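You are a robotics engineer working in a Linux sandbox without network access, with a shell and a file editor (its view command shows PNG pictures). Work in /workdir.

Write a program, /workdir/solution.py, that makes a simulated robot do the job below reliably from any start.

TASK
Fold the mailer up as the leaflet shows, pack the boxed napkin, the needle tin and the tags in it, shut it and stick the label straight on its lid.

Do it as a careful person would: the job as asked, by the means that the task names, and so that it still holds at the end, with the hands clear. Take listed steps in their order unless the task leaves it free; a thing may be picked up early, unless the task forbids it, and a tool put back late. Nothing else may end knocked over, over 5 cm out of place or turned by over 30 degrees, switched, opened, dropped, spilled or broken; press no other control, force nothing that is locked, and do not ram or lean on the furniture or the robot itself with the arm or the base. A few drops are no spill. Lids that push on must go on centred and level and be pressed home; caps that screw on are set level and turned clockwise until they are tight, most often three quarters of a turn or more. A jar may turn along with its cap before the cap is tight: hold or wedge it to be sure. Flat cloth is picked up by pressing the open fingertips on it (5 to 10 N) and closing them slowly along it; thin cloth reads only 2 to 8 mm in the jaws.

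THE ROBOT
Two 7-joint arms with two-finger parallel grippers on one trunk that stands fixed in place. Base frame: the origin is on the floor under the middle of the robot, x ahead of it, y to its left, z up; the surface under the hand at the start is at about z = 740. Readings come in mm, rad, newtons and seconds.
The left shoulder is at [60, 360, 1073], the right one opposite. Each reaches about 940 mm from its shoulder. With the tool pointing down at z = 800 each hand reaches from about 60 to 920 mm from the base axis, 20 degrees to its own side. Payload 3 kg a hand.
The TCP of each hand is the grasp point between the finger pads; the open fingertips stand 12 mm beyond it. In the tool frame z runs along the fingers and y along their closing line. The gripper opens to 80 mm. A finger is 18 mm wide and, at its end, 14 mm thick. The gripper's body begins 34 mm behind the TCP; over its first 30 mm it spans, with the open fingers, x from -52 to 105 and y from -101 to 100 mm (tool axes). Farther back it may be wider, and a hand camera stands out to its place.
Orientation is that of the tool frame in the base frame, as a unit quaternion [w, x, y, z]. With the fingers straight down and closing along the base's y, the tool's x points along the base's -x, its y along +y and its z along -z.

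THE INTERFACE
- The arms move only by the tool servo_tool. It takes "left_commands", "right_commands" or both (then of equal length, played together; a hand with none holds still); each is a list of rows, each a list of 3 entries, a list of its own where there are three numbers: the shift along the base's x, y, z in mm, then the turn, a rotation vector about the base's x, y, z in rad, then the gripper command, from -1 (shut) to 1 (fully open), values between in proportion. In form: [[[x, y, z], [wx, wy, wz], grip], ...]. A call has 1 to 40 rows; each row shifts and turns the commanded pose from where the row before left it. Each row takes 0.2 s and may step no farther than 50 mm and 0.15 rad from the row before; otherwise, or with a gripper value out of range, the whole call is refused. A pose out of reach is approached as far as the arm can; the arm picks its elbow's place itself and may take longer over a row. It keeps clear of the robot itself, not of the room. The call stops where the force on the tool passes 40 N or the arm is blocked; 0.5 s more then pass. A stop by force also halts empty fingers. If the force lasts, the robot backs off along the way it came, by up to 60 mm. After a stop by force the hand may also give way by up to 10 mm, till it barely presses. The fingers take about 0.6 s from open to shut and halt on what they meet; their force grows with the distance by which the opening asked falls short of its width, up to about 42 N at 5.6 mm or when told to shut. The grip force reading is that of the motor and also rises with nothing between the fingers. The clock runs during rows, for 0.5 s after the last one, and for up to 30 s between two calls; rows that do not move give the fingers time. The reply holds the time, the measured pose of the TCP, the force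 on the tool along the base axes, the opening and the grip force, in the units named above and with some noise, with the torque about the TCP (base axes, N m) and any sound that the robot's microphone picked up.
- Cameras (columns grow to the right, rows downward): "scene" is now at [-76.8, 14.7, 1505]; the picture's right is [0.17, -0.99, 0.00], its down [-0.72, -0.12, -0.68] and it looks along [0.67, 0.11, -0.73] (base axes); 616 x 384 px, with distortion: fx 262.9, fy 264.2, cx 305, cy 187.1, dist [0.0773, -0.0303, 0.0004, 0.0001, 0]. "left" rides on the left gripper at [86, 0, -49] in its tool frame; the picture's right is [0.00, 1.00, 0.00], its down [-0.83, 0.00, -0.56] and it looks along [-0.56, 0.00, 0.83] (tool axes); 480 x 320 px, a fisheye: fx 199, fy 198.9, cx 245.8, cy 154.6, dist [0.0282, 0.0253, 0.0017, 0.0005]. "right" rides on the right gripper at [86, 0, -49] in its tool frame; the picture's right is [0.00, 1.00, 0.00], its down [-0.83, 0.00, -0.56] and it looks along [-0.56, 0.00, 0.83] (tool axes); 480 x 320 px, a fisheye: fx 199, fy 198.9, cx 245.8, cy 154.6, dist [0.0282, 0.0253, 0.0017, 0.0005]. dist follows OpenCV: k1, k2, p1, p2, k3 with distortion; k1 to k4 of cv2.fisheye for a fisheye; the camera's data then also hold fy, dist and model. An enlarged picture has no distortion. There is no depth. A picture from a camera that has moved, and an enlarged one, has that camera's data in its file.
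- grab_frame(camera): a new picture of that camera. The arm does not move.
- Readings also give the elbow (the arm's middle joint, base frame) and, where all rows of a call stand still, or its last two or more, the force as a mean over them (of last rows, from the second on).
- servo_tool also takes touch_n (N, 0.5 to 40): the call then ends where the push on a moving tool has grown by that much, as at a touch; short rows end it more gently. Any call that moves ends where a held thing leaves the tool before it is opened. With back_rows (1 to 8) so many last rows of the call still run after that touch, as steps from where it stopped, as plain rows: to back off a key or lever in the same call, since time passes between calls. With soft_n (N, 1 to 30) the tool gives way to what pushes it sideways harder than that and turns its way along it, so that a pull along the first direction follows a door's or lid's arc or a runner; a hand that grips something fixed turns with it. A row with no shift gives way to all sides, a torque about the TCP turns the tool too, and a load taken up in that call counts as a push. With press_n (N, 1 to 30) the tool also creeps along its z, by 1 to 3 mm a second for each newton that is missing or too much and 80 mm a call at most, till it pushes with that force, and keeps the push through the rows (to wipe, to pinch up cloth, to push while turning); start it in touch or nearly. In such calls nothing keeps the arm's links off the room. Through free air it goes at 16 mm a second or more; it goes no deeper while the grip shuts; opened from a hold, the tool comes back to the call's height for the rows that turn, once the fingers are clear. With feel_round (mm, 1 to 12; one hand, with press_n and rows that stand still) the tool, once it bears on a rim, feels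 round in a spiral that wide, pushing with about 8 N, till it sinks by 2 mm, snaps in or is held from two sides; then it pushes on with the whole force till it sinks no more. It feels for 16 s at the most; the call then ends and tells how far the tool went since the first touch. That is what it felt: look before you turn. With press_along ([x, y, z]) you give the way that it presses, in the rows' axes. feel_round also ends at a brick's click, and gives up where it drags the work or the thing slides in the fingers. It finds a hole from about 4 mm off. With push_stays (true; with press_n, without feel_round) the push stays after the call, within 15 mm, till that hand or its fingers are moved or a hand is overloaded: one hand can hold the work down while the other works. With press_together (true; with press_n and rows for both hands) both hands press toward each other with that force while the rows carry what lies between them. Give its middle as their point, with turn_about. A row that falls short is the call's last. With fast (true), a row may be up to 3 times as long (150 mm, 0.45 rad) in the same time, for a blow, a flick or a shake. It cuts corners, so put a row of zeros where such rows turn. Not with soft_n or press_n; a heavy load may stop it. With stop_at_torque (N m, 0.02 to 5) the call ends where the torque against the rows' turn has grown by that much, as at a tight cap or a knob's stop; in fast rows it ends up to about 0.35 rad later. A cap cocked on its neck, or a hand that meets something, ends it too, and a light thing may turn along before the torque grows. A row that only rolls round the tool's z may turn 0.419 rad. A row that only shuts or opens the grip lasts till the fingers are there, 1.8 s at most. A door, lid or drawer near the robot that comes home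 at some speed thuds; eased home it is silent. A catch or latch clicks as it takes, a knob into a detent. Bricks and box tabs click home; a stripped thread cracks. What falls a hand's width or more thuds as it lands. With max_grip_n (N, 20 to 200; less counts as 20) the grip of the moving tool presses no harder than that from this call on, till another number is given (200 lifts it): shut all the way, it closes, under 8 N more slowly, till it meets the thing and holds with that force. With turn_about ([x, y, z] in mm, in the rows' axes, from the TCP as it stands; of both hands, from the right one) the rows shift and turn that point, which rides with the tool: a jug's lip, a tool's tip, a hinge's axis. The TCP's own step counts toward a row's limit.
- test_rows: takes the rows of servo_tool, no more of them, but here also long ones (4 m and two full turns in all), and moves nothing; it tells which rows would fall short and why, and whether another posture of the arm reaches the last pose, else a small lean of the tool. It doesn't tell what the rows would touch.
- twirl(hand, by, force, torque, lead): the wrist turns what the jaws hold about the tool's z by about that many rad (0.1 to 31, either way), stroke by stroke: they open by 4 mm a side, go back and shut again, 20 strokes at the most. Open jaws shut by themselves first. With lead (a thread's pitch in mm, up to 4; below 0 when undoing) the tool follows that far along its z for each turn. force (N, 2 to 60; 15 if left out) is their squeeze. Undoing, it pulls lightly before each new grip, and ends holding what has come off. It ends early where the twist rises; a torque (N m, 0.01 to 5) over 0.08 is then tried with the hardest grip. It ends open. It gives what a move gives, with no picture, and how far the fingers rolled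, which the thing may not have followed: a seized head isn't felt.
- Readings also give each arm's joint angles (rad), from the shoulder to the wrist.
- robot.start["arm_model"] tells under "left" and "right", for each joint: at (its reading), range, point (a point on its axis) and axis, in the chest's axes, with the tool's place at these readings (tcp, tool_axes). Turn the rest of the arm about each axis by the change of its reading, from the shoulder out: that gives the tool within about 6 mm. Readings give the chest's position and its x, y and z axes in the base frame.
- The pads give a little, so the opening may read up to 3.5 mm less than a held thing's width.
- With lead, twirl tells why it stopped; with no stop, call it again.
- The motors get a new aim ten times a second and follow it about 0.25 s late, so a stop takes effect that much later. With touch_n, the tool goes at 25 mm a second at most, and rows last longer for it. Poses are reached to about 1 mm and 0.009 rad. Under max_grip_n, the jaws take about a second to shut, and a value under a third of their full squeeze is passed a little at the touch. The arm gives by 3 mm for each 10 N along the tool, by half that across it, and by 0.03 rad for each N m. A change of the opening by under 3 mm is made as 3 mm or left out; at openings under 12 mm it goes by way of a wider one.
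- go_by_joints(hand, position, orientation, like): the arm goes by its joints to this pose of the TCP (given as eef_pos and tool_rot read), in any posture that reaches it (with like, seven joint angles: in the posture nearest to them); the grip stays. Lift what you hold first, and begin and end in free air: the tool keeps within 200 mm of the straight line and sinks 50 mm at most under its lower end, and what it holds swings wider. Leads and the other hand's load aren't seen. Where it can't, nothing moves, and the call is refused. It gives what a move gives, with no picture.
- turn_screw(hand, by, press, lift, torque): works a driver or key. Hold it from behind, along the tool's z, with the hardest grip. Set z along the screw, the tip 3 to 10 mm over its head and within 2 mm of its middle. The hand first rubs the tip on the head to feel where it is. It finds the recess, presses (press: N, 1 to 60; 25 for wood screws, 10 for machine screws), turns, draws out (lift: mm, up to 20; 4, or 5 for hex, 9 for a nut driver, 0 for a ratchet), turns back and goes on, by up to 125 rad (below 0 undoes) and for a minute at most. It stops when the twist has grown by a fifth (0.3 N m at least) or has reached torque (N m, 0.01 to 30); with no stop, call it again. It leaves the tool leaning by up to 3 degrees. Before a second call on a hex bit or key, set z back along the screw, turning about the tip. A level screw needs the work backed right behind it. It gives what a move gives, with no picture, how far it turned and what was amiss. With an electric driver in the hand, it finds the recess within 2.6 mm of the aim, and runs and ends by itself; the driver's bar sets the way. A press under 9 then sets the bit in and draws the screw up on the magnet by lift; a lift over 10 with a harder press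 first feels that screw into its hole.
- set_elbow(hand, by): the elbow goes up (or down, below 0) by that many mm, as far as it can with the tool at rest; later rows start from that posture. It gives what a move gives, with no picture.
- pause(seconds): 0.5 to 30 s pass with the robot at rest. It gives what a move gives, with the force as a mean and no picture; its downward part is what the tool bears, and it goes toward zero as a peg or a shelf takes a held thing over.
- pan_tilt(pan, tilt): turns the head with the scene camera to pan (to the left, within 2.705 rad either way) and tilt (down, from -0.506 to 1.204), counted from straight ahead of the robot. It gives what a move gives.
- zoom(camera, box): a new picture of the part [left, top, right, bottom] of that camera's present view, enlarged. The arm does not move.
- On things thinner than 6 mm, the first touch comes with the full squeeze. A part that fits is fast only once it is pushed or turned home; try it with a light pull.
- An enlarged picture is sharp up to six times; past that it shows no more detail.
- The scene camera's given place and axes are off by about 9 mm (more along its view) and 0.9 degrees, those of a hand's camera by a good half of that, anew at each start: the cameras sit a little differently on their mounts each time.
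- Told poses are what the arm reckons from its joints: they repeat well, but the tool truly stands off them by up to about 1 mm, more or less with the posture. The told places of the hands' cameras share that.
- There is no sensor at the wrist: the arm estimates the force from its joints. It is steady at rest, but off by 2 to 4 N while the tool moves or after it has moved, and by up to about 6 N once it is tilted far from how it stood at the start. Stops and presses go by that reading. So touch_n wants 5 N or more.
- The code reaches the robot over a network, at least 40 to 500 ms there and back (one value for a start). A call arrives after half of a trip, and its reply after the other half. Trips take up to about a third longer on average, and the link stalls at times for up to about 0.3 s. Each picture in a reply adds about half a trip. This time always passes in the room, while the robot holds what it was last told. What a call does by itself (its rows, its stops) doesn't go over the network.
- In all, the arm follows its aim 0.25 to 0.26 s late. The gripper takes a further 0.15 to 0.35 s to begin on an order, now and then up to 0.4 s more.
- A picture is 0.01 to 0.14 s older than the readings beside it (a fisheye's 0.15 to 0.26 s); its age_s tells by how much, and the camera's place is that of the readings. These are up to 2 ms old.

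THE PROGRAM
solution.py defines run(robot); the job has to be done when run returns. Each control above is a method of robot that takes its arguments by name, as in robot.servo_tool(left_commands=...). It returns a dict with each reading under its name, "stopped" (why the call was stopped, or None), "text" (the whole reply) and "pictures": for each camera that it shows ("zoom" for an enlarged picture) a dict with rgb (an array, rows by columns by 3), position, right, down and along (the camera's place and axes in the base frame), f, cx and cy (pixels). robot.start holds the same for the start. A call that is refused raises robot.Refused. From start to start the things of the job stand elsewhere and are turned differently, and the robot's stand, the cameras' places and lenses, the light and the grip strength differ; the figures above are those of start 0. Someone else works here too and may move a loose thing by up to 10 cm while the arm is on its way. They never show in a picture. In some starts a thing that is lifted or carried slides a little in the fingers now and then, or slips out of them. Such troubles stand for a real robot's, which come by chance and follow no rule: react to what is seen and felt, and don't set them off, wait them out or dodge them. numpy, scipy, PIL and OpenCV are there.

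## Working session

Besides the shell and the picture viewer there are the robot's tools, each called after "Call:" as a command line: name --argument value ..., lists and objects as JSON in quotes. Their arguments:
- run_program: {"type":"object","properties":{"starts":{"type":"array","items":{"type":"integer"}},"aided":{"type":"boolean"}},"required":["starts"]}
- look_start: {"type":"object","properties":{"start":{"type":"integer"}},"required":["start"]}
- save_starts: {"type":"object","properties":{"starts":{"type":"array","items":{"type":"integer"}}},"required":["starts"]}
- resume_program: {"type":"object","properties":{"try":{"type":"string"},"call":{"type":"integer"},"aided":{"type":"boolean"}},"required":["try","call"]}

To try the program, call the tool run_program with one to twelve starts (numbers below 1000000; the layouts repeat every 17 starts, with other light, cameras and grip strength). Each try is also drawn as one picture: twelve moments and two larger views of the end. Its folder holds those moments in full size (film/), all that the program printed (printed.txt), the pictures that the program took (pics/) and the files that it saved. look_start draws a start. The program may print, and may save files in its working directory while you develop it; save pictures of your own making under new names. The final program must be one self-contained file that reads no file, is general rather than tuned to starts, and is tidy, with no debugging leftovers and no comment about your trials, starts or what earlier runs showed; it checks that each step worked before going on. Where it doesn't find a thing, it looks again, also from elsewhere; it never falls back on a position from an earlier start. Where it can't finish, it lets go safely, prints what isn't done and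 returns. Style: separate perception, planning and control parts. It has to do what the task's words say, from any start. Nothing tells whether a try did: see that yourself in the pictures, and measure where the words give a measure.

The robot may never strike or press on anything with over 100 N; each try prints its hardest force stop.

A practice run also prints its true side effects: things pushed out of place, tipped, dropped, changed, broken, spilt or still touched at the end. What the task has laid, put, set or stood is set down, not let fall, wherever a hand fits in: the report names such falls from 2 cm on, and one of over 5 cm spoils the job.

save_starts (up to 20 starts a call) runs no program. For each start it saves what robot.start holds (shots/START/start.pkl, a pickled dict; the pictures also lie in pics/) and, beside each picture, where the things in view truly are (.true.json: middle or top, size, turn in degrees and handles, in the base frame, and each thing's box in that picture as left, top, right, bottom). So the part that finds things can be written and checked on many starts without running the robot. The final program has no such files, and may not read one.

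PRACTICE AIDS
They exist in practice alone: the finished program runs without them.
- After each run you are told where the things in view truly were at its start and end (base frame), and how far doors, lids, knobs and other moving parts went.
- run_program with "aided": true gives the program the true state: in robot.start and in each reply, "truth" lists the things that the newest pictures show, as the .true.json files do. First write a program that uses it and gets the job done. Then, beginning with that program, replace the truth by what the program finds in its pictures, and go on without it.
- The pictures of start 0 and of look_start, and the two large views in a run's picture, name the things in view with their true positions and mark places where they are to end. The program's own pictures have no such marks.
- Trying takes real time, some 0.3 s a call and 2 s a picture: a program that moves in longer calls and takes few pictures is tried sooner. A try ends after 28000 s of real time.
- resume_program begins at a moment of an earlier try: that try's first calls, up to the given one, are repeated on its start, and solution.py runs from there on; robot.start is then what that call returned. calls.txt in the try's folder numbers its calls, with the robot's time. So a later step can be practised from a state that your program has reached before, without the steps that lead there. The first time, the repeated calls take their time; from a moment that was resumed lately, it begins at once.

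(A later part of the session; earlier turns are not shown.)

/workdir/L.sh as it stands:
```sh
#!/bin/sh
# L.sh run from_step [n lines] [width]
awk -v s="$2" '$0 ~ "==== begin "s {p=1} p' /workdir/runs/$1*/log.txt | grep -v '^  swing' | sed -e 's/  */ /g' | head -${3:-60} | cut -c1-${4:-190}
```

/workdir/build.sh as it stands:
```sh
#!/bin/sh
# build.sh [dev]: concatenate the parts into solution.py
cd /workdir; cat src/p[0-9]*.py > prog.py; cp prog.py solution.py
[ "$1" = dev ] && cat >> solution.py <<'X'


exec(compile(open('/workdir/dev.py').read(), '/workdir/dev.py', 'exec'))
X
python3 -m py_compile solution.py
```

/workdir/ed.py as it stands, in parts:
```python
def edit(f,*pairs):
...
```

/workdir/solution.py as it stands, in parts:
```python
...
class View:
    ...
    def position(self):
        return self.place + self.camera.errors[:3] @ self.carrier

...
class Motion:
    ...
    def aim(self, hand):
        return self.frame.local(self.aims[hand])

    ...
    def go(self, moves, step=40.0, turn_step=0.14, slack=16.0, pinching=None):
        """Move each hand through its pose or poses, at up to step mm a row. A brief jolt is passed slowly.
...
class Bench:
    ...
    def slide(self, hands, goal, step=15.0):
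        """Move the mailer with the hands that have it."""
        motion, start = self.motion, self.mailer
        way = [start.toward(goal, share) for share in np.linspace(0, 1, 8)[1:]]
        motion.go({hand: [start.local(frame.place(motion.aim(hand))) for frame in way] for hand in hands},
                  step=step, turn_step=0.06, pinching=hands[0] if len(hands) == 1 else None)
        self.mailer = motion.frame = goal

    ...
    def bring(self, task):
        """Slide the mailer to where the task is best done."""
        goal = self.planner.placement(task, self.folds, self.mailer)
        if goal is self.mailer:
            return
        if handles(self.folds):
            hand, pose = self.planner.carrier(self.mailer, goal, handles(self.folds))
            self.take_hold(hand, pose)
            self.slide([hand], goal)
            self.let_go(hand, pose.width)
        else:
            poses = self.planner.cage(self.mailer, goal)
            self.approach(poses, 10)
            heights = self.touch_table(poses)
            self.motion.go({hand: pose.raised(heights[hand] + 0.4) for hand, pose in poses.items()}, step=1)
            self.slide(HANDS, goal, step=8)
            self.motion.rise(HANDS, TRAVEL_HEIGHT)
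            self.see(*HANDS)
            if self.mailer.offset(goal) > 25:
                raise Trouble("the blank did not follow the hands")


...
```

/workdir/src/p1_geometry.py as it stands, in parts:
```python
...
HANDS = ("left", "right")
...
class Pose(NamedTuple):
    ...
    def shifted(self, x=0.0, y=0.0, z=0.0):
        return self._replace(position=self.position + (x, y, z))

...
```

```bash
cd /workdir && cat src/p8_rest.py src/p9_run.py; sed -n 295,310p src/p7_job.py
```

```text
class Packing:
    """Stacks the items in the open box."""

    def __init__(self, bench):
        self.bench, self.motion = bench, bench.motion
        self.grip, self.pose, self.carried = None, None, set()

    def place_box(self):
        self.bench.find_label()
        self.bench.bring(box_task(self.bench.planner.label_grip()))

    def _descend(self, name, pose, settled):
        """Bring the right hand down to a pose at an item, unless that has moved since it was seen."""
        bench, motion = self.bench, self.motion
        bench.hover({"right": pose}, bench.things[name].frame)
        if settled or bench.still_there(name):
            motion.go({"right": pose.raised(28)}, step=25)
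            if settled or bench.still_there(name, refine=False):
                motion.go({"right": [pose.raised(24), pose]}, step=8)
                return True
        return False

    def _shift(self, name, shift):
        bench, motion = self.bench, self.motion
        if shift.gripped:
            item = resting(bench.things[name]._replace(frame=shift.goal), bench.things["board"])
            sink = bench.things[name].bottom - item.bottom
            motion.grip("right", 0)
            motion.go({"right": [pose.opened(0).raised(4 + max(-sink, 0)) for pose in (shift.start, shift.end)]},
                      step=12)
            motion.go({"right": shift.end.opened(0).raised(1 - sink)}, step=3)
            motion.grip("right", motion.width("right") + 14)
        else:
            motion.go({"right": shift.end}, step=6)
            motion.go({"right": shift.end.shifted(*6 * unit(shift.start.position - shift.end.position))})
        bench.things[name] = bench.things[name]._replace(frame=shift.goal)

    def _holding(self):
        return abs(self.motion.width("right") - self.grip.span) < 6

    def _check_hold(self, name):
        if not self._holding():
            raise Trouble(f"the {name} is not in the fingers")

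    def _take(self, name):
        """Grip an item, after moving it to a better spot if need be. Three like sightings outweigh the close looks."""
        bench, places = self.bench, []
        for _ in range(8):
            if not bench.search(name):
                raise Trouble(f"the {name} cannot be found")
            places.append(bench.things[name].frame)
            settled = len(places) > 2 and all(place.offset(places[-1], 30) < 8 for place in places[-3:])
            picker = Picker(bench.planner, name, bench.mailer)
            grip, cost = picker.grip()
            shift = picker.shift() if cost > 0.8 else None
            if shift and shift.cost < cost:
                if self._descend(name, shift.start, settled):
                    self._shift(name, shift)
            elif self._descend(name, grip.around(), settled):
                self.motion.grip("right", 0)
                self.grip, self.pose = grip, grip.in_box(list(ITEMS).index(name), picker.turned(grip))
                self._check_hold(name)
                bench.pick()
                self.carried.add(name)
                return
        raise Trouble(f"the {name} cannot be got at")

    def _centred(self, name):
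        """The pose that sets a long item down in the middle of the box, by how it shows in the fingers."""
        expected = showing_in_box(name, self.bench.mailer, self.motion.where("right")[2] - self.grip.DEPTH)
        block, score = find_block(self.bench.eyes.views("right"), name, expected, span=25, turns=15)
        if score < CLEAR or block.frame.offset(expected.frame, 60) < 6:
            return self.pose
        return block.frame.local(expected.frame.place(self.pose))

    def _set_in(self, name):
        bench, motion, long = self.bench, self.motion, self.grip.item.length > 80
        motion.rise(["right"], TRAVEL_HEIGHT)
        self._check_hold(name)
        bench.approach({"right": self.pose}, 80 - lowest(self.pose))
        self._check_hold(name)
        pose = self._centred(name) if long else self.pose
        motion.go({"right": [pose.raised(54), pose.raised(10)]}, step=10)
        motion.go({"right": pose}, step=3)
        self._check_hold(name)
        motion.grip("right", self.grip.span + (4.5 if long else 8))
        bench.source = None
        if long:
            motion.grip("right", self.grip.span - 12)

    def _in_box(self, name):
        """Does the item show at its place on the stack?"""
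        bench = self.bench
        bench.hover({"right": touching((0, 0, TRAVEL_HEIGHT), self.pose.axes)})
        expected = showing_in_box(name, bench.mailer, Mailer.CARD + list(ITEMS).index(name) * ITEM_HEIGHT)
        return find_block(bench.eyes.views("right"), name, expected, span=18, turns=25)[1] > FOUND

    def _stow(self, name):
        """An item that was let go or lost on the way is packed if it shows in the box, or nowhere outside it."""
        bench = self.bench
        if bench.source and not self._holding():
            bench.source = None
        if bench.source or name not in self.carried or not self._in_box(name) and bench.search(name):
            if not bench.source:
                self._take(name)
            try:
                self._set_in(name)
            finally:
                below = Frame(*self.motion.measured("right").position[:2], 0.0)
                bench.things[name] = bench.things[name]._replace(frame=below)
            if not self._in_box(name):
                raise Trouble(f"the {name} does not show in the box")
        del bench.things[name]

    def napkin(self):
        self._stow("boxed napkin")

    def needle_tin(self):
        self._stow("needle tin")

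    def tags(self):
        self._stow("tags")


class Finishing:
    """Shuts the box and labels it."""

    def __init__(self, bench):
        self.bench, self.motion, self.grip = bench, bench.motion, None
        self.wing_push, self.wings_catch = 4.0, True

    def _tip_wings(self):
        """Both hands at once tip the wings a little inward, or one may land on its wall."""
        lid = self.bench.folds["lid"]
        self.bench.approach({hand: beside_wing(hand, lid, 22) for hand in HANDS}, 0)
        self.motion.go({hand: [beside_wing(hand, lid, gap) for gap in (*[-self.wing_push] * 5, 12)] for hand in HANDS},
                       step=2.5)
        self.wings_catch = False

    def set_wings(self):
        self.bench.bring(wings_task())
        self._tip_wings()

    def lid(self):
        """Fold the lid over once, to tire its crease, and then steer the tuck flap in behind the front wall."""
        bench, motion = self.bench, self.motion
        if bench.folds["lid"] < -60:
            bench.bring(box_task(bench.planner.label_grip()))
        if self.wings_catch and bench.folds["lid"] < 60:
            self._tip_wings()
        bench.approach({"left": LID_LIFTING[0], "right": WALL_HOLD}, 10)
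        bench.bear_down("right", WALL_HOLD)
        motion.go({"left": LID_LIFTING}, step=4)
        motion.go({"left": LID_FOLDING}, step=9)
        held_up = motion.lag("left")[2] > 4.5
        motion.go({"left": LID_RETURN}, step=12)
        if held_up:
            self.wing_push, self.wings_catch = self.wing_push + 4, True
            raise Trouble("the lid does not go down")
        motion.go({"left": LID_TUCKING}, step=3)
        motion.go({"left": [on_lid(112), on_lid(72)]}, step=3)
        motion.go({"left": on_lid(63)}, step=1)
        motion.pause(3)
        motion.go({"left": on_lid(83)}, step=2)
        motion.rise(["left"], 110, step=10)
        bench.folds.update({"lid": 90, "left wing": 90, "right wing": 90})
        bench.reassess(LID_STAGES)
        if bench.folds["lid"] < 90:
            raise Trouble("the lid has not stayed shut")
        bench.folds["tuck"] = 90
        bench.fixed.update(("lid", "tuck", "left wing", "right wing"))

    def _swing(self, poses):
        """Take the right hand to the first pose, in a posture from which it can reach them all."""
        posture, _ = self.bench.planner.posture("right", [self.motion.frame.place(pose) for pose in poses])
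        if posture is None:
            raise Trouble("the arm cannot hold the label that way")
        self.motion.swing("right", poses[0], posture)

    def _take_label(self):
        bench, motion = self.bench, self.motion
        bench.find_label()
        grip, label = bench.planner.label_grip(), bench.things["label"].frame
        bench.hover({"right": touching((0, 0, TRAVEL_HEIGHT), tool(-90 - label.yaw), 36)}, label)
        if not bench.still_there("label"):
            raise Trouble("the label has moved")
        motion.rise(["right"], 220)
        self._swing(grip.taking())
        motion.go({"right": grip.taking()[:2]}, step=20)
        motion.go({"right": grip.taking()[2]}, step=5)
        motion.go({"right": [grip.at_feeder(0, 6, width) for width in (30, 24, 18, 12, 6, 0, 0, 0, 0)]})
        bench.pick()
        self.grip = grip
        motion.go({"right": grip.at_feeder(4, 25)}, step=3)
        motion.go({"right": [grip.at_feeder(10, 50), grip.at_feeder(10, 70)]}, step=5)
        motion.go({"right": grip.taking()[3]}, step=15)

    def _line_up(self):
        """Hold the label over its place, and see with the left hand how it sits in the fingers."""
        bench, motion = self.bench, self.motion
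        motion.frame = bench.mailer
        motion.rise(["right"], 160)
        self._swing(self.grip.laying())
        motion.go({"right": self.grip.held(20)}, step=15)
        motion.swing("left", self.grip.watch())
        for _ in range(3):
            offset = bench.see(*HANDS)
            motion.go({"right": self.grip.held(20), "left": self.grip.watch()}, step=10)
            if offset < 8:
                break
        middle, axes = self.grip.held_plane(20)
        view = bench.eyes.views("left")[0].onto(bench.mailer.to_base(middle), bench.mailer.axes @ axes)
        label, score = find_block([view], "label", Block(BASE, LABEL_WIDTH, LABEL_LENGTH, 0, 0), span=15, turns=25)
        if score < FOUND:
            bench.source = None
            raise Trouble("the label is not in the fingers")
        if abs(label.frame.yaw) > 1.5 or np.hypot(*label.frame[:2]) > 4:
            self.grip = self.grip.slipped(label.frame)

    def lay_label(self):
        bench, motion = self.bench, self.motion
        if not bench.source:
            self._take_label()
        self._line_up()
        grip = self.grip
        motion.swing("left", grip.waiting())
        motion.go({"right": [grip.held(20), *grip.landing()]}, step=3)
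        motion.go({"left": grip.pin(8)}, step=15)
        motion.go({"left": grip.pin(-4)}, step=1.5)
        motion.go({"right": [grip.loosed(width) for width in (6, 12, 12, 12)]})
        bench.source = None
        motion.go({"right": grip.loosed(12, 33)}, step=2)
        motion.go({"left": [grip.pin(10), grip.waiting()]}, step=10)
        motion.go({"right": grip.loosed(12, 55).raised(90)}, step=10)

    def _see_label(self):
        """Where the label lies on the lid."""
        expected = Block(self.bench.mailer.moved(*LABEL_PLACE[:2]), LABEL_WIDTH, LABEL_LENGTH, LID_TOP - 2, LID_TOP - 2)
        label, score = find_block(self.bench.eyes.views("left"), "label", expected, span=30, turns=30)
        if score < FOUND:
            raise Trouble("the label does not show on the lid")
        return label.frame

    def press_label(self):
        bench, motion = self.bench, self.motion
        bench.approach({"left": touching(LABEL_PLACE + (0, 28, 0), tool(), 0.0)}, 35)
        motion.frame = self._see_label()
        motion.go({"left": dabs()[0]}, step=10)
        motion.go({"left": dabs()}, step=2)
        motion.rise(["left"], 130)
        if abs(self._see_label().yaw - bench.mailer.yaw) > 5:
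            print("The label is not straight.")


MISHAPS = (Trouble, ArithmeticError, ValueError)


class Step(NamedTuple):
    """A step of the job, and for each part of the card that it folds the stages from folded to not folded."""

    name: str
    action: object
    parts: list = []


def steps(bench):
    folding, packing, finishing = Folding(bench), Packing(bench), Finishing(bench)

    def flaps(*panels):
        return [stages(panel, CREASES[panel].rest, 40, 0) for panel in panels]

    def ears(hand):
        return [stages(f"{hand} {end} ear", 92, 35, -25) for end in ("front", "back")]

    def side(hand):
        return [stages(hand + " outer", 89.5, 50, 0)]

    return [
        Step("find the things", bench.survey),
        Step("crease the left inner wall", folding.left_inner_wall, flaps("left inner")),
        Step("crease the right inner wall", folding.right_inner_wall, flaps("right inner")),
        Step("fold the lid's wings", folding.wings, flaps("right wing", "left wing")),
        Step("fold the tuck flap", folding.tuck_flap, flaps("tuck")),
        Step("raise the front and back walls", folding.front_and_back, flaps("front") + [Z_STAGES]),
        Step("fold the right ears in", folding.right_ears, ears("right")),
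        Step("fold the left ears in", folding.left_ears, ears("left")),
        Step("lock the left wall", folding.left_side, side("left")),
        Step("lock the right wall", folding.right_side, side("right")),
        Step("tip the lid's wings in", finishing.set_wings),
        Step("set the box ready", packing.place_box),
        Step("pack the boxed napkin", packing.napkin),
        Step("pack the needle tin", packing.needle_tin),
        Step("pack the tags", packing.tags),
        Step("shut the lid", finishing.lid, [LID_STAGES]),
        Step("lay the label on the lid", finishing.lay_label),
        Step("press the label on", finishing.press_label)]


def perform(bench, step, attempts=4):
    """Do a step and check it. After a mishap, get clear, look again and repeat it. Tells whether it is done."""
    for attempt in range(attempts):
        try:
            if attempt:
                bench.withdraw()
            if attempt and step.parts:
                bench.reassess(*step.parts)
            step.action()
            if step.parts:
                bench.confirm(*(part[:1] + part[2:] for part in step.parts))
            return True
        except MISHAPS as trouble:
            print(f"Trying to {step.name}: {trouble}.")
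    return False


def leave(bench):
    """End with empty hands, clear of everything."""
    for _ in range(3):
        try:
            bench.withdraw()
            if bench.source:
                bench.put_back()
            bench.hover({}, BASE)
            return
        except MISHAPS as trouble:
            print(f"Trying to get the hands clear: {trouble}.")


def run(robot):
    bench = Bench(robot)
    remaining = steps(bench)
    while remaining and perform(bench, remaining[0]):
        remaining.pop(0)
    leave(bench)
    print("Not done: " + "; ".join(step.name for step in remaining) + "." if remaining else "The job is done.")

    def bring(self, task):
        """Slide the mailer to where the task is best done."""
        goal = self.planner.placement(task, self.folds, self.mailer)
        if goal is self.mailer:
            return
        if handles(self.folds):
            hand, pose = self.planner.carrier(self.mailer, goal, handles(self.folds))
            self.take_hold(hand, pose)
            self.slide([hand], goal)
            self.let_go(hand, pose.width)
        else:
            poses = self.planner.cage(self.mailer, goal)
            self.approach(poses, 10)
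            heights = self.touch_table(poses)
            self.motion.go({hand: pose.raised(heights[hand] + 0.4) for hand, pose in poses.items()}, step=1)
```

```bash
cd /workdir && cat src/p6_control.py src/p5_planner.py
```

```text
# =============================================================================
# Control: moving the hands
# =============================================================================


class Motion:
    """Moves the hands through poses given in a work frame."""

    def __init__(self, robot):
        self.robot, self.state, self.frame = robot, robot.start, BASE
        self.arms = {hand: Arm(robot.start, hand) for hand in HANDS}
        self.aims = {hand: self.measured(hand).opened(min(80.0, self.width(hand))) for hand in HANDS}
        self.clicks = 0

    def call(self, control, **arguments):
        try:
            reply = getattr(self.robot, control)(**arguments)
        except self.robot.Refused as refusal:
            raise Trouble(f"{control} was refused: {refusal}") from None
        if "left_eef_pos" in reply:
            self.state = reply
        self.clicks += len(re.findall(r"heard:.*click", reply["text"]))
        return reply

    def measured(self, hand):
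        w, x, y, z = self.state[hand + "_tool_rot"]
        return Pose(np.array(self.state[hand + "_eef_pos"], float), Rotation.from_quat([x, y, z, w]).as_matrix())

    def width(self, hand):
        return self.state[hand + "_grip_width"]

    def joints(self, hand):
        return np.array(self.state[hand + "_joint angles"])

    def force(self, hand):
        return np.array(self.state[hand + "_ft_force"]) @ self.frame.axes

    def aim(self, hand):
        return self.frame.local(self.aims[hand])

    def lag(self, hand):
        """How far the hand is pushed off its aim."""
        return (self.measured(hand).position - self.aims[hand].position) @ self.frame.axes

    def where(self, hand, part=TIP):
        pose = self.frame.local(self.measured(hand))
        return pose.position + pose.axes @ part

    def hands_close(self):
        return np.linalg.norm(self.aims["left"].position - self.aims["right"].position) < 330

    def pause(self, seconds):
        self.call("pause", seconds=seconds)

    def _restart(self, hands=HANDS):
        """After a stop, the rows go on from where the hands are."""
        for hand in hands:
            self.aims[hand] = self.measured(hand).opened(self.aims[hand].width)

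    def _rows(self, goals, step, turn_step):
        """A pose for each row and hand, with the hands passing their goals in step."""
        rows = {hand: [self.aims[hand]] for hand in goals}
        for index in range(max(map(len, goals.values()))):
            legs = {}
            for hand, poses in goals.items():
                start, end = rows[hand][-1], poses[min(index, len(poses) - 1)]
                legs[hand] = (start, end.position - start.position,
                              Rotation.from_matrix(end.axes @ start.axes.T).as_rotvec(),
                              0.0 if end.width is None else end.width - start.width)
            count = 1 + int(max(max(np.linalg.norm(shift) / step, np.linalg.norm(twist) / turn_step)
                                for _, shift, twist, _ in legs.values()) - 1e-6)
            for hand, (start, shift, twist, opening) in legs.items():
                rows[hand] += [Pose(start.position + share * shift, turn(np.degrees(twist), share) @ start.axes,
                                    start.width + share * opening) for share in np.arange(1, count + 1) / count]
        return {hand: poses[1:] for hand, poses in rows.items()}

    def _play(self, rows, **options):
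        commands = {}
        for hand, poses in rows.items():
            commands[hand + "_commands"] = [
                [(end.position - start.position).tolist(),
                 Rotation.from_matrix(end.axes @ start.axes.T).as_rotvec().tolist(),
                 float(np.clip(end.width / 40 - 1, -1, 1))] for start, end in zip([self.aims[hand]] + poses, poses)]
        reply = self.call("servo_tool", **commands, **options)
        self.aims.update({hand: poses[-1] for hand, poses in rows.items()})
        if reply["stopped"]:
            self._restart()
        return reply

    def go(self, moves, step=40.0, turn_step=0.14, slack=16.0, pinching=None):
        """Move each hand through its pose or poses, at up to step mm a row. A brief jolt is passed slowly.

        The move ends if the pinching hand loses its card.
        """
        rows = self._rows({hand: [self.frame.place(pose) for pose in (poses if isinstance(poses, list) else [poses])]
                           for hand, poses in moves.items()}, step, turn_step)
        done, retries = 0, 2
        while done < min(map(len, rows.values())):
            before = dict(self.aims)
            reply = self._play({hand: poses[done:done + 40] for hand, poses in rows.items()})
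            if "out of reach" in reply["text"]:
                self._restart(moves)
                raise Trouble("a pose was out of reach")
            if not reply["stopped"]:
                done += 40
                continue
            if pinching and self.width(pinching) < 0.8:
                raise Trouble("the fingers lost the card")
            row = re.search(r"stopped in row (\d+)", reply["text"])
            done += max(0, int(row[1]) - 2) if row else 0
            before.update({hand: poses[done] for hand, poses in rows.items()})
            for hand in rows:
                self.aims[hand] = self.aims[hand].opened(before[hand].width)
            if not (retries and row) or "blocked" in reply["stopped"] or not self._creep(before, moves):
                raise Trouble(f"a move was stopped: {reply['stopped']}")
            retries -= 1
        if any(np.linalg.norm(self.lag(hand)) > slack for hand in moves):
            raise Trouble("a hand was held back")

    def _creep(self, poses, moving):
        """After a stop, ease the hands back to their poses, a holding hand first."""
        for hand in sorted(HANDS, key=lambda hand: hand in moving):
            if np.linalg.norm(poses[hand].position - self.aims[hand].position) < 25:
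                if self._play({hand: self._rows({hand: [poses[hand]]}, 1.2, 0.14)[hand][:40]})["stopped"]:
                    return False
        return True

    def grip(self, hand, width):
        """Open or shut the fingers where they are, and wait for them."""
        self.go({hand: [self.aim(hand).opened(width)] * 4}, slack=np.inf)

    def rise(self, hands, height, step=25.0):
        """Lift the hands straight up until no part of them is lower than the height."""
        lifts = {hand: height - lowest(self.aim(hand)) for hand in hands}
        moves = {hand: [self.aim(hand).raised(min(lift, 15)), self.aim(hand).raised(lift)]
                 for hand, lift in lifts.items() if lift > 2}
        if moves:
            self.go(moves, step=step)

    def swing(self, hand, pose, posture=None, splits=3):
        """Go to a pose in free air by the joints, in parts if there is no direct way."""
        arm, goal = self.arms[hand], self.frame.place(pose)
        x, y, z, w = Rotation.from_matrix(goal.axes).as_quat()
        like = arm.posture(goal) if posture is None else posture
        try:
            reply = self.call("go_by_joints", hand=hand, position=goal.position.tolist(), orientation=[w, x, y, z],
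                              like=like.tolist())
        except Trouble:
            if not splits:
                raise
            middle = (like + self.joints(hand)) / 2
            halfway = arm.forward(middle)[0]
            sag = ((self.aims[hand].position + goal.position) / 2 - halfway.position)[2]
            self.swing(hand, self.frame.local(halfway.raised(max(0, sag + 20))), middle, splits - 1)
            self.swing(hand, pose, like, splits - 1)
            return
        self.aims[hand] = goal.opened(self.aims[hand].width)
        if reply["stopped"]:
            self._restart()
            raise Trouble(f"a swing was stopped: {reply['stopped']}")


# =============================================================================
# Planning: where to work, and how to take things
# =============================================================================

class Planner:
    """Weighs poses by the arms' reach and by the room that the hands and the card have."""

    def __init__(self, arms, room, things):
        self.arms, self.room, self.things = arms, room, things

    def crowding(self, points, margin, blocks=None, radius=0.0):
        """0 for a set of points or balls that has the margin all round, and 1 where it touches."""
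        gap = self.room.clearance(points).min(-1)
        for block in self.things.values() if blocks is None else blocks:
            gap = np.minimum(gap, block.distance(points).min(-1))
        return (np.maximum(margin + radius - gap, 0) / margin) ** 2

    def hand_cost(self, hand, pose, frames, margin=20.0, blocks=None):
        """What speaks against a pose, in each row of frames."""
        points = to_base_all(frames, np.vstack([pose.position, pose.position + pose.axes.T, hand_points(pose)]))
        axes = np.swapaxes(points[:, 1:4] - points[:, :1], 1, 2)
        housing = self.arms[hand].upright(points[:, 0], axes).housing
        return (self.arms[hand].strain(points[:, 0], axes) + self.crowding(points[:, 4:], margin, blocks)
                + self.crowding(housing, margin, blocks, WRIST_RADIUS))

    def card_cost(self, frames, folds):
        """What speaks against the mailer lying in each row of frames."""
        rim = Mailer(folds).rim()
        middle = to_base_all(frames, [rim.mean(0)])[:, 0, 0]
        overhang = np.maximum(self.room.edge + 75 - middle, 0)
        return self.crowding(to_base_all(frames, rim[::4]), 15.0) + (overhang / 25) ** 2

    def task_cost(self, task, frames, folds):
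        cost = self.card_cost(frames, folds)
        cost += (np.maximum(self.room.edge + 22 - to_base_all(frames, task.borne)[..., 0].min(1), 0) / 20) ** 2
        return cost + sum(self.hand_cost(hand, pose, frames) for hand, pose in task.poses)

    def placement(self, task, folds, now):
        """Where the mailer is to lie for the task: now, if that is about as good as any place."""
        def cost(frames):
            off = np.column_stack([frames[:, :2] - task.nominal[:2], wrap(frames[:, 2] - task.nominal.yaw)])
            way = sum(self.card_cost(np.array([now.toward(Frame(*frame), share) for frame in frames]), folds)
                      for share in (0.4, 0.7))
            return ((off / (70, 70, task.leeway)) ** 2).sum(1) + 6 * self.task_cost(task, frames, folds) + way

        frames = task.nominal + grid(np.arange(-75, 126, 25), np.arange(-100, 126, 25), np.arange(-24, 25, 8))
        frames = frames[cost(frames).argmin()] + grid((-16, -8, 0, 8, 16), (-16, -8, 0, 8, 16), (-5, -2.5, 0, 2.5, 5))
        costs = cost(frames)
        return now if cost(np.array([now]))[0] < costs.min() + 0.7 else Frame(*frames[costs.argmin()])

    def cage(self, now, goal):
        """A pose for each hand, in opposite notches of the flat blank, that can take it to the goal."""
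        way = np.array([now.toward(goal, share) for share in np.linspace(0, 1, 5)])
        options = []
        for diagonal in (-1, 1):
            chosen, total = {}, 0.0
            for hand, side in SIDES.items():
                away = unit(now.to_local(self.arms[hand].shoulder)[:2])
                poses = [(in_corner(side, side * diagonal, tool(spin, *(lean * away))), lean)
                         for spin in (0, 90, 180, 270) for lean in (0, 12, 24)]
                costs = [self.hand_cost(hand, pose, way).max() + lean / 25 + 0.1 * self._twist(hand, pose, way)
                         for pose, lean in poses]
                chosen[hand], total = poses[np.argmin(costs)][0], total + min(costs)
            options.append((total, diagonal, chosen))
        return min(options)[2]

    def _twist(self, hand, pose, way):
        """How far the wrist is rolled from the middle of its range on a way; a jump over its stop counts heavily."""
        arm = self.arms[hand]
        rolls = np.array([arm.posture(Frame(*frame).place(pose))[6] for frame in way])
        return np.abs(rolls - arm.limits[6].mean()).max() + 100 * (np.ptp(rolls) > np.pi)

    def carrier(self, now, goal, handles):
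        """The one of the handles (hand, pose) by which the mailer can best be slid to the goal."""
        way = np.array([now.toward(goal, share) for share in np.linspace(0, 1, 4)])
        return min(handles, key=lambda handle: self.hand_cost(*handle, way).max() + 0.05 * self._twist(*handle, way))

    def posture(self, hand, poses):
        """Joint angles for the first pose from which all can be reached in a row, and the least room on that way."""
        arm, best = self.arms[hand], (None, -1.0)
        for elbow, twist, roll in itertools.product((0, -0.7, 0.7), (0, -1.6, 1.6), (-2.3, -0.8, 0.7)):
            way = [arm.posture(poses[0]) * (1, 1, 0, 1, 0, 1, 0) + (-elbow, 0, elbow, 0, twist, 0, roll)]
            for pose in poses:
                if way[-1] is not None:
                    way.append(arm.solve(pose, way[-1]))
            if way[-1] is not None:
                joints = np.concatenate([arm.forward(angles)[1][3:] for angles in way[1:]])
                room = min(*map(arm.room, way[1:]), (self.room.clearance(joints).min() - 70) / 150)
                best = max(best, (way[1], room), key=lambda option: option[1])
        return best

    def label_grip(self):
        """The slant at which the right hand can best take the label."""
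        label = self.things["label"].frame

        def merit(grip):
            poses = [label.place(pose) for pose in grip.taking()]
            crowding = self.crowding(hand_points(poses[1])[None], 30.0, [])[0]
            room = min(self.posture("right", poses)[1], 0.4)
            return room - crowding - abs(grip.slant) / 300 - 0.1 * (grip.slant > 15)

        return max((LabelGrip(slant, slant / 4.5) for slant in (0, -15, 15, -30, 30, -45, 45, -55)), key=merit)


class Picker:
    """Plans how the right hand gets an item into the box."""

    def __init__(self, planner, name, box):
        self.planner, self.box, self.item = planner, box, planner.things[name]
        self.blocks = [block for other, block in planner.things.items() if other not in (name, "board")]
        self.blocks.append(open_box(box))
        self.grips = grips(self.item, (0, -10, 10, -20, 20))

    def _hand_cost(self, pose, frames):
        return 4 * self.planner.hand_cost("right", pose, frames, 14.0, self.blocks)

    def _grip_costs(self, frames):
        return np.array([self._hand_cost(grip.around(), frames) + abs(grip.offset) / 200
                         + 0.2 * (grip.span > self.item.width) for grip in self.grips])

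    def _way_costs(self, ways):
        """What speaks against sliding the item through each series of frames, and taking it up at its end."""
        board, rim, ends = self.planner.things["board"], self.item.rim(10.0)[0], ways[:, -1]
        swept = to_base_all(ways.reshape(-1, 3), np.column_stack([rim, np.ones(len(rim))])).reshape(len(ways), -1, 3)
        blocks = [block for block in self.blocks if block.bottom < self.item.top] + [board] * (self.item.bottom < 1)
        tipped = ((board.distance(to_base_all(ends, [(0, 0, 0)]))[:, 0] > -5.9)
                  & (board.distance(swept[:, -len(rim):]).min(1) < 0))
        length = np.linalg.norm(ends[:, :2] - self.item.frame[:2], axis=1)
        return (self._grip_costs(ends).min(0) + 0.3 * tipped + length / 400
                + 4 * self.planner.crowding(swept, 6.0, blocks) + 5 * (ends[:, 0] < self.planner.room.edge + 60))

    @staticmethod
    def _ways(start, shifts):
        return np.array([[start.moved(*(share * shift[:2])) for share in (0.1, 0.4, 0.7, 1)] for shift in shifts])

    def grip(self):
        """The best upright grip where the item lies, and what speaks against it."""
        costs = self._grip_costs([self.item.frame])[:, 0]
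        return self.grips[costs.argmin()], costs.min()

    def _pushes(self):
        for heading, distance in itertools.product((0, 90, 180, 270), (25, 50, 70, 85, 110)):
            way = self._ways(self.item.frame, [rz(heading) @ (distance, 0, 0)])
            cost = self._way_costs(way)[0]
            for spin, along, across in itertools.product((0, 180), (0, -15), (0, -12, 12, -24, 24)):
                poses = pushing(self.item, heading, distance, spin, along, across)
                yield Shift(cost + max(self._hand_cost(pose, [self.item.frame])[0] for pose in poses)
                            + (abs(along) + abs(across)) / 100, *poses, False, Frame(*way[0, -1]))

    def _drags(self):
        """A leaning hand reaches farther, and one that is set askew keeps clear of more; the item turns to fit it."""
        frame = self.item.frame
        shifts = [rz(heading) @ (distance, 0, 0) for heading in range(0, 360, 15)
                  for distance in (40, 70, 100, 135, 170, 210)]
        for offset, skew in itertools.product((-48, 48) if self.item.length > 80 else (0,), (-20, 0, 20)):
            start = frame.moved(offset, 0, skew).moved(-offset, 0)
            ways = self._ways(start, shifts)
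            way_costs = self._way_costs(ways) + abs(skew) / 60 + 0.3
            for grip in grips(self.item, [offset], (0, -15, 15, -30, 30, -40, 40)):
                pose = grip.around(30 if skew else 20)
                floor = 5.0 * (hand_points(pose)[FINGER_POINTS:, 2].min() < self.item.top)
                moving = self._hand_cost(grip.around(0), ways.reshape(-1, 3)).reshape(len(ways), -1).max(1)
                costs = way_costs + abs(grip.lean) / 100 + floor + np.maximum(self._hand_cost(pose, [start]), moving)
                goal = Frame(*ways[costs.argmin(), -1])
                yield Shift(costs.min(), frame.local(start.place(pose)), frame.local(goal.place(pose)), True, goal)

    def shift(self):
        """The push or drag that best frees the item."""
        return min(itertools.chain(self._pushes(), self._drags()), key=lambda shift: shift.cost)

    def turned(self, grip):
        """Is it easier on the wrist to turn the item round on its way into the box?"""
        arm = self.planner.arms["right"]
        roll = arm.posture(self.item.frame.place(grip.around()))[6]
        poses = [self.box.place(grip.in_box(0, turned)) for turned in (False, True)]
        return bool(np.argmin([abs(arm.posture(pose)[6] - roll) + 5 * arm.strain(*pose[:2]) for pose in poses]))
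```

```bash
cd /workdir && grep -n "def in_corner" -A14 src/p4_moves.py; cat ed.py; ./L.sh 110_start58 crease 40 200 | head -60
```

```text
129:def in_corner(sx, sy, axes, slack=3.0):
130-    """Shut fingers on the table in the notch between an ear and an outer wall of the flat blank."""
131-    face = grid(np.linspace(-FINGER_HALF, FINGER_HALF, 5), np.linspace(-14, 14, 5), [TIP[2]]) @ axes.T
132-    floor = face[:, 2].min()
133-    extent = (face[face[:, 2] < floor + 2, :2] * (sx, sy)).min(0)
134-    return Pose(np.array([*((np.array([132.4, 52.5]) + slack - extent) * (sx, sy)), -floor]), axes, 0.0)
135-
136-
137-def on_inner_wall(hand, lean=0.0, width=0.0):
138-    """A pinch on the upright inner wall of the hand's side, while the outer wall lies flat."""
139-    side = SIDES[hand]
140-    point = side * (159.5 + 34.5 * sin(lean)), 0, 1.5 + 34.5 * cos(lean) - lean / 3
141-    return touching(point, tool(0, side * lean), width)
142-
143-
def edit(f,*pairs):
    f='/workdir/src/'+[x for x in __import__('os').listdir('/workdir/src') if x.startswith(f)][0] if not f.endswith('.py') else f
    s=open(f).read()
    for a,b in pairs:
        if isinstance(a,tuple):
            assert s.count(a[0])==1,(f,a[0],s.count(a[0]))
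            i=s.index(a[0]); j=s.index(a[1],i+1) if a[1] else len(s); s=s[:i]+b+s[j:]
        else:
            assert s.count(a)==1,(f,a,s.count(a)); s=s.replace(a,b)
    open(f,'w').write(s)
```

```bash
cd /workdir && python3 - <<'E'
from ed import edit
edit('p7',("""            self.slide(HANDS, goal, step=8)
""","""            self.slide(HANDS, goal, step=8)
            self.motion.go({hand: self.motion.aim(hand).shifted(*3 * np.sign(pose.position[:2]), 1)
                            for hand, pose in poses.items()}, step=2)
"""))
edit('p8',('f"the {name} does not show in the box"','f"there is no sign of the {name} in the box"'),
 ('f"the {name} is not in the fingers"','f"the fingers do not hold the {name}"'))
E
grep -n "def shifted" -A4 src/p1_geometry.py; ./build.sh; python3 -m pyflakes solution.py; awk 'length>120' solution.py | wc -l; tail -5 solution.py; grep -n "truth\|open(\|exec(" solution.py; cat src/p1_geometry.py
```

```text
73:    def shifted(self, x=0.0, y=0.0, z=0.0):
74-        return self._replace(position=self.position + (x, y, z))
75-
76-    def raised(self, z):
77-        return self.shifted(z=z)
0
    remaining = steps(bench)
    while remaining and perform(bench, remaining[0]):
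        remaining.pop(0)
    leave(bench)
    print("Not done: " + "; ".join(step.name for step in remaining) + "." if remaining else "The job is done.")
"""Fold a roll-end mailer, pack three things in it, shut it and label it.

Lengths are in mm and angles in degrees. The mailer's frame lies on the table
under the middle of its base, with x toward its right wall and y toward its lid.
"""
import copy
import itertools
import re
from typing import NamedTuple

import cv2
import numpy as np
from scipy.optimize import least_squares
from scipy.spatial.transform import Rotation


class Trouble(Exception):
    """A step did not work."""


# =============================================================================
# Geometry and the shapes of the things
# =============================================================================

TABLE_Z = 740.0
HANDS = ("left", "right")


def sin(angle):
    return np.sin(np.radians(angle))


def cos(angle):
    return np.cos(np.radians(angle))


def wrap(angle, period=360.0):
    return (angle + period / 2) % period - period / 2


def unit(vectors):
    return vectors / np.maximum(np.linalg.norm(vectors, axis=-1, keepdims=True), 1e-9)


def turn(axis, angle):
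    return cv2.Rodrigues(np.radians(angle) * np.array(axis, float))[0]


def rx(angle):
    return turn((1, 0, 0), angle)


def ry(angle):
    return turn((0, 1, 0), angle)


def rz(angle):
    return turn((0, 0, 1), angle)


def grid(*axes):
    """Every combination of the given values, one to a row."""
    return np.stack(np.meshgrid(*axes, indexing="ij"), -1).reshape(-1, len(axes)).astype(float)


class Pose(NamedTuple):
    """Where a hand's TCP is, how it is turned and how far it is open (None: as before)."""

    position: np.ndarray
    axes: np.ndarray
    width: float = None

    def shifted(self, x=0.0, y=0.0, z=0.0):
        return self._replace(position=self.position + (x, y, z))

    def raised(self, z):
        return self.shifted(z=z)

    def drawn_back(self, distance):
        return self._replace(position=self.position - distance * self.axes[:, 2])

    def opened(self, width):
        return self._replace(width=width)


class Frame(NamedTuple):
    """A place and heading on the table."""

    x: float
    y: float
    yaw: float

    @property
    def origin(self):
        return np.array([self.x, self.y, TABLE_Z])

    @property
    def axes(self):
        return rz(self.yaw)

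    def to_base(self, points):
        return self.origin + np.asarray(points, float) @ self.axes.T

    def to_local(self, points):
        return (np.asarray(points, float) - self.origin) @ self.axes

    def place(self, pose):
        return Pose(self.to_base(pose.position), self.axes @ pose.axes, pose.width)

    def local(self, pose):
        return Pose(self.to_local(pose.position), self.axes.T @ pose.axes, pose.width)

    def moved(self, x, y, yaw=0.0):
        return Frame(*self.to_base((x, y, 0))[:2], self.yaw + yaw)

    def toward(self, other, share):
        return Frame(self.x + share * (other.x - self.x), self.y + share * (other.y - self.y),
                     self.yaw + share * wrap(other.yaw - self.yaw))

    def offset(self, other, radius=150.0):
        """How far apart the two frames put points within the radius."""
        return np.hypot(self.x - other.x, self.y - other.y) + radius * abs(np.radians(wrap(self.yaw - other.yaw)))


BASE = Frame(0.0, 0.0, 0.0)


def to_base_all(frames, points):
    """The points as each row (x, y, yaw) of frames places them."""
    x, y, yaw = np.asarray(frames, float).T[:, :, None]
    px, py, pz = np.asarray(points, float).T
    return np.stack([x + cos(yaw) * px - sin(yaw) * py, y + sin(yaw) * px + cos(yaw) * py, 0 * x + TABLE_Z + pz], -1)


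class Block(NamedTuple):
    """An upright box about the origin of a frame."""

    frame: Frame
    length: float
    width: float
    bottom: float
    top: float

    def corners(self):
        return self.frame.to_base(grid((-self.length / 2, self.length / 2), (-self.width / 2, self.width / 2),
                                       (self.bottom, self.top)))

    def rim(self, spacing):
        """Points round the block in its own frame, and the outward direction at each."""
        return rim_samples(self._replace(frame=BASE).corners()[[0, 2, 6, 4], :2], spacing)

    def distance(self, points):
        """How far the points are from the block and from the space under it."""
        beyond = np.abs(self.frame.to_local(points)) - (self.length / 2, self.width / 2, self.top)
        return np.linalg.norm(np.maximum(beyond, 0), axis=-1) + np.minimum(beyond.max(-1), 0)


def rim_samples(polygon, spacing):
    """Points along a convex polygon, and its outward direction at each."""
    polygon = np.array(polygon, float)
    points, outward = [], []
    for start, end in zip(polygon, np.roll(polygon, -1, 0)):
        count = max(1, round(np.linalg.norm(end - start) / spacing))
        normal = unit((end - start)[::-1] * (1, -1))
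        normal *= np.sign(normal @ (start - polygon.mean(0)))
        points += [start + (end - start) * (k + 0.5) / count for k in range(count)]
        outward += [normal] * count
    return np.array(points), np.array(outward)


class Panel(NamedTuple):
    parent: str
    crease: tuple
    axis: tuple
    outline: list


def mailer_panels():
    def mirrored(points, sx=1, sy=1):
        return [(sx * x, sy * y) for x, y in points]

    def across(half):
        return half + mirrored(half[::-1], sx=-1)

    def along(half):
        return half + mirrored(half[::-1], sy=-1)

    ear = [(85, 54.5), (132.4, 54.5), (132.4, 98), (108, 113.4), (85, 113.4)]
    wing = [(77, 118.5), (99, 128), (119, 143.5), (133.4, 163), (133.4, 190.4), (77, 211.2)]
    panels = {
        "base": Panel(None, (0, 0), (1, 0, 0), across([(88.2, -51.5), (88.2, 51.5)])),
        "front": Panel("base", (0, -51.5), (-1, 0, 0), across([(85, -116.5), (85, -51.5)])),
        "back": Panel("base", (0, 51.5), (1, 0, 0), across([(85, 51.5), (85, 116.5)])),
        "lid": Panel("back", (0, 116.5), (1, 0, 0), across([(77, 116.5), (77, 216.4)])),
        "tuck": Panel("lid", (0, 216.4), (1, 0, 0), across([(72.3, 216.4), (72.3, 257), (67, 270.5), (55, 276.4)])),
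    }
    for sign, side in ((-1, "left"), (1, "right")):
        for name, parent, x, outline in (
                ("front ear", "front", 85, mirrored(ear, sy=-1)),
                ("back ear", "back", 85, ear),
                ("wing", "lid", 77, wing),
                ("outer", "base", 88.2, along([(88.2, 52.5), (153.5, 52.5)])),
                ("top", side + " outer", 153.5, along([(153.5, 49), (160.3, 49)])),
                ("inner", side + " top", 160.3, along([(160.3, 48.6), (223.2, 45.6)]))):
            panels[f"{side} {name}"] = Panel(parent, (sign * x, 0), (0, -sign, 0), mirrored(outline, sx=sign))
    return panels


class Mailer:
    """The card's panels, hinged at their creases. Folds are angles by panel name."""

    CARD = 3.0
    PANELS = mailer_panels()
    SAMPLES = [rim_samples(panel.outline, 7.0) for panel in PANELS.values()]
    RIM = np.concatenate([points for points, _ in SAMPLES])
    OUTWARD = np.concatenate([outward for _, outward in SAMPLES])
    OWNER = np.concatenate([[k] * len(points) for k, (points, _) in enumerate(SAMPLES)])

    def __init__(self, folds):
        placed = {None: (np.array([0, 0, self.CARD / 2]), np.eye(3))}
        for name, panel in self.PANELS.items():
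            origin, axes = placed[panel.parent]
            crease = np.array([*panel.crease, 0.0])
            fold = turn(panel.axis, folds.get(name, 0.0))
            placed[name] = origin + axes @ (crease - fold @ crease), axes @ fold
        self.origins, self.axes = (np.array([placed[name][k] for name in self.PANELS]) for k in (0, 1))

    def points(self, owners, flat, height=0.0):
        """Where points of the flat blank have come to."""
        flat = np.column_stack([flat, np.broadcast_to(height, len(flat))])
        return self.origins[owners] + np.einsum("nij,nj->ni", self.axes[owners], flat)

    def rim(self, outside=0.0, height=0.0):
        return self.points(self.OWNER, self.RIM + outside * self.OUTWARD, height)


BOARD_TOP, FEEDER_TOP, ITEM_HEIGHT, LID_TOP = 6.0, 81.0, 16.0, 68.0
LABEL_WIDTH, LABEL_LENGTH = 50.0, 75.0
ITEMS = {"boxed napkin": (120.0, 50.0), "needle tin": (55.0, 33.0), "tags": (55.0, 38.0)}


def feeder_under(label):
    """The feeder, given the label that it offers. The label's free end points along its -y."""
    return Block(label.frame.moved(0, 46), 120.0, 118.0, BOARD_TOP, FEEDER_TOP)


def open_box(frame):
    """The room that the formed box takes up, with its lid laid back."""
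    return Block(frame.moved(0, 60), 182.0, 228.0, 0.0, 125.0)


def showing_in_box(name, frame, bottom):
    """The part of an item that shows against the card. The napkin's clear box does not."""
    inset = 3.0 if name == "boxed napkin" else 0.0
    return Block(frame, *np.subtract(ITEMS[name], 2 * inset), bottom + inset / 2, bottom + ITEM_HEIGHT - inset / 2)


def resting(item, board):
    """The item at the height of what it lies on."""
    bottom = BOARD_TOP if board.distance(item.corners() * (1, 1, 0) + (0, 0, TABLE_Z)).min() < -3 else 0.0
    return item._replace(bottom=bottom, top=bottom + ITEM_HEIGHT)
python3.13: No module named pyflakes
```

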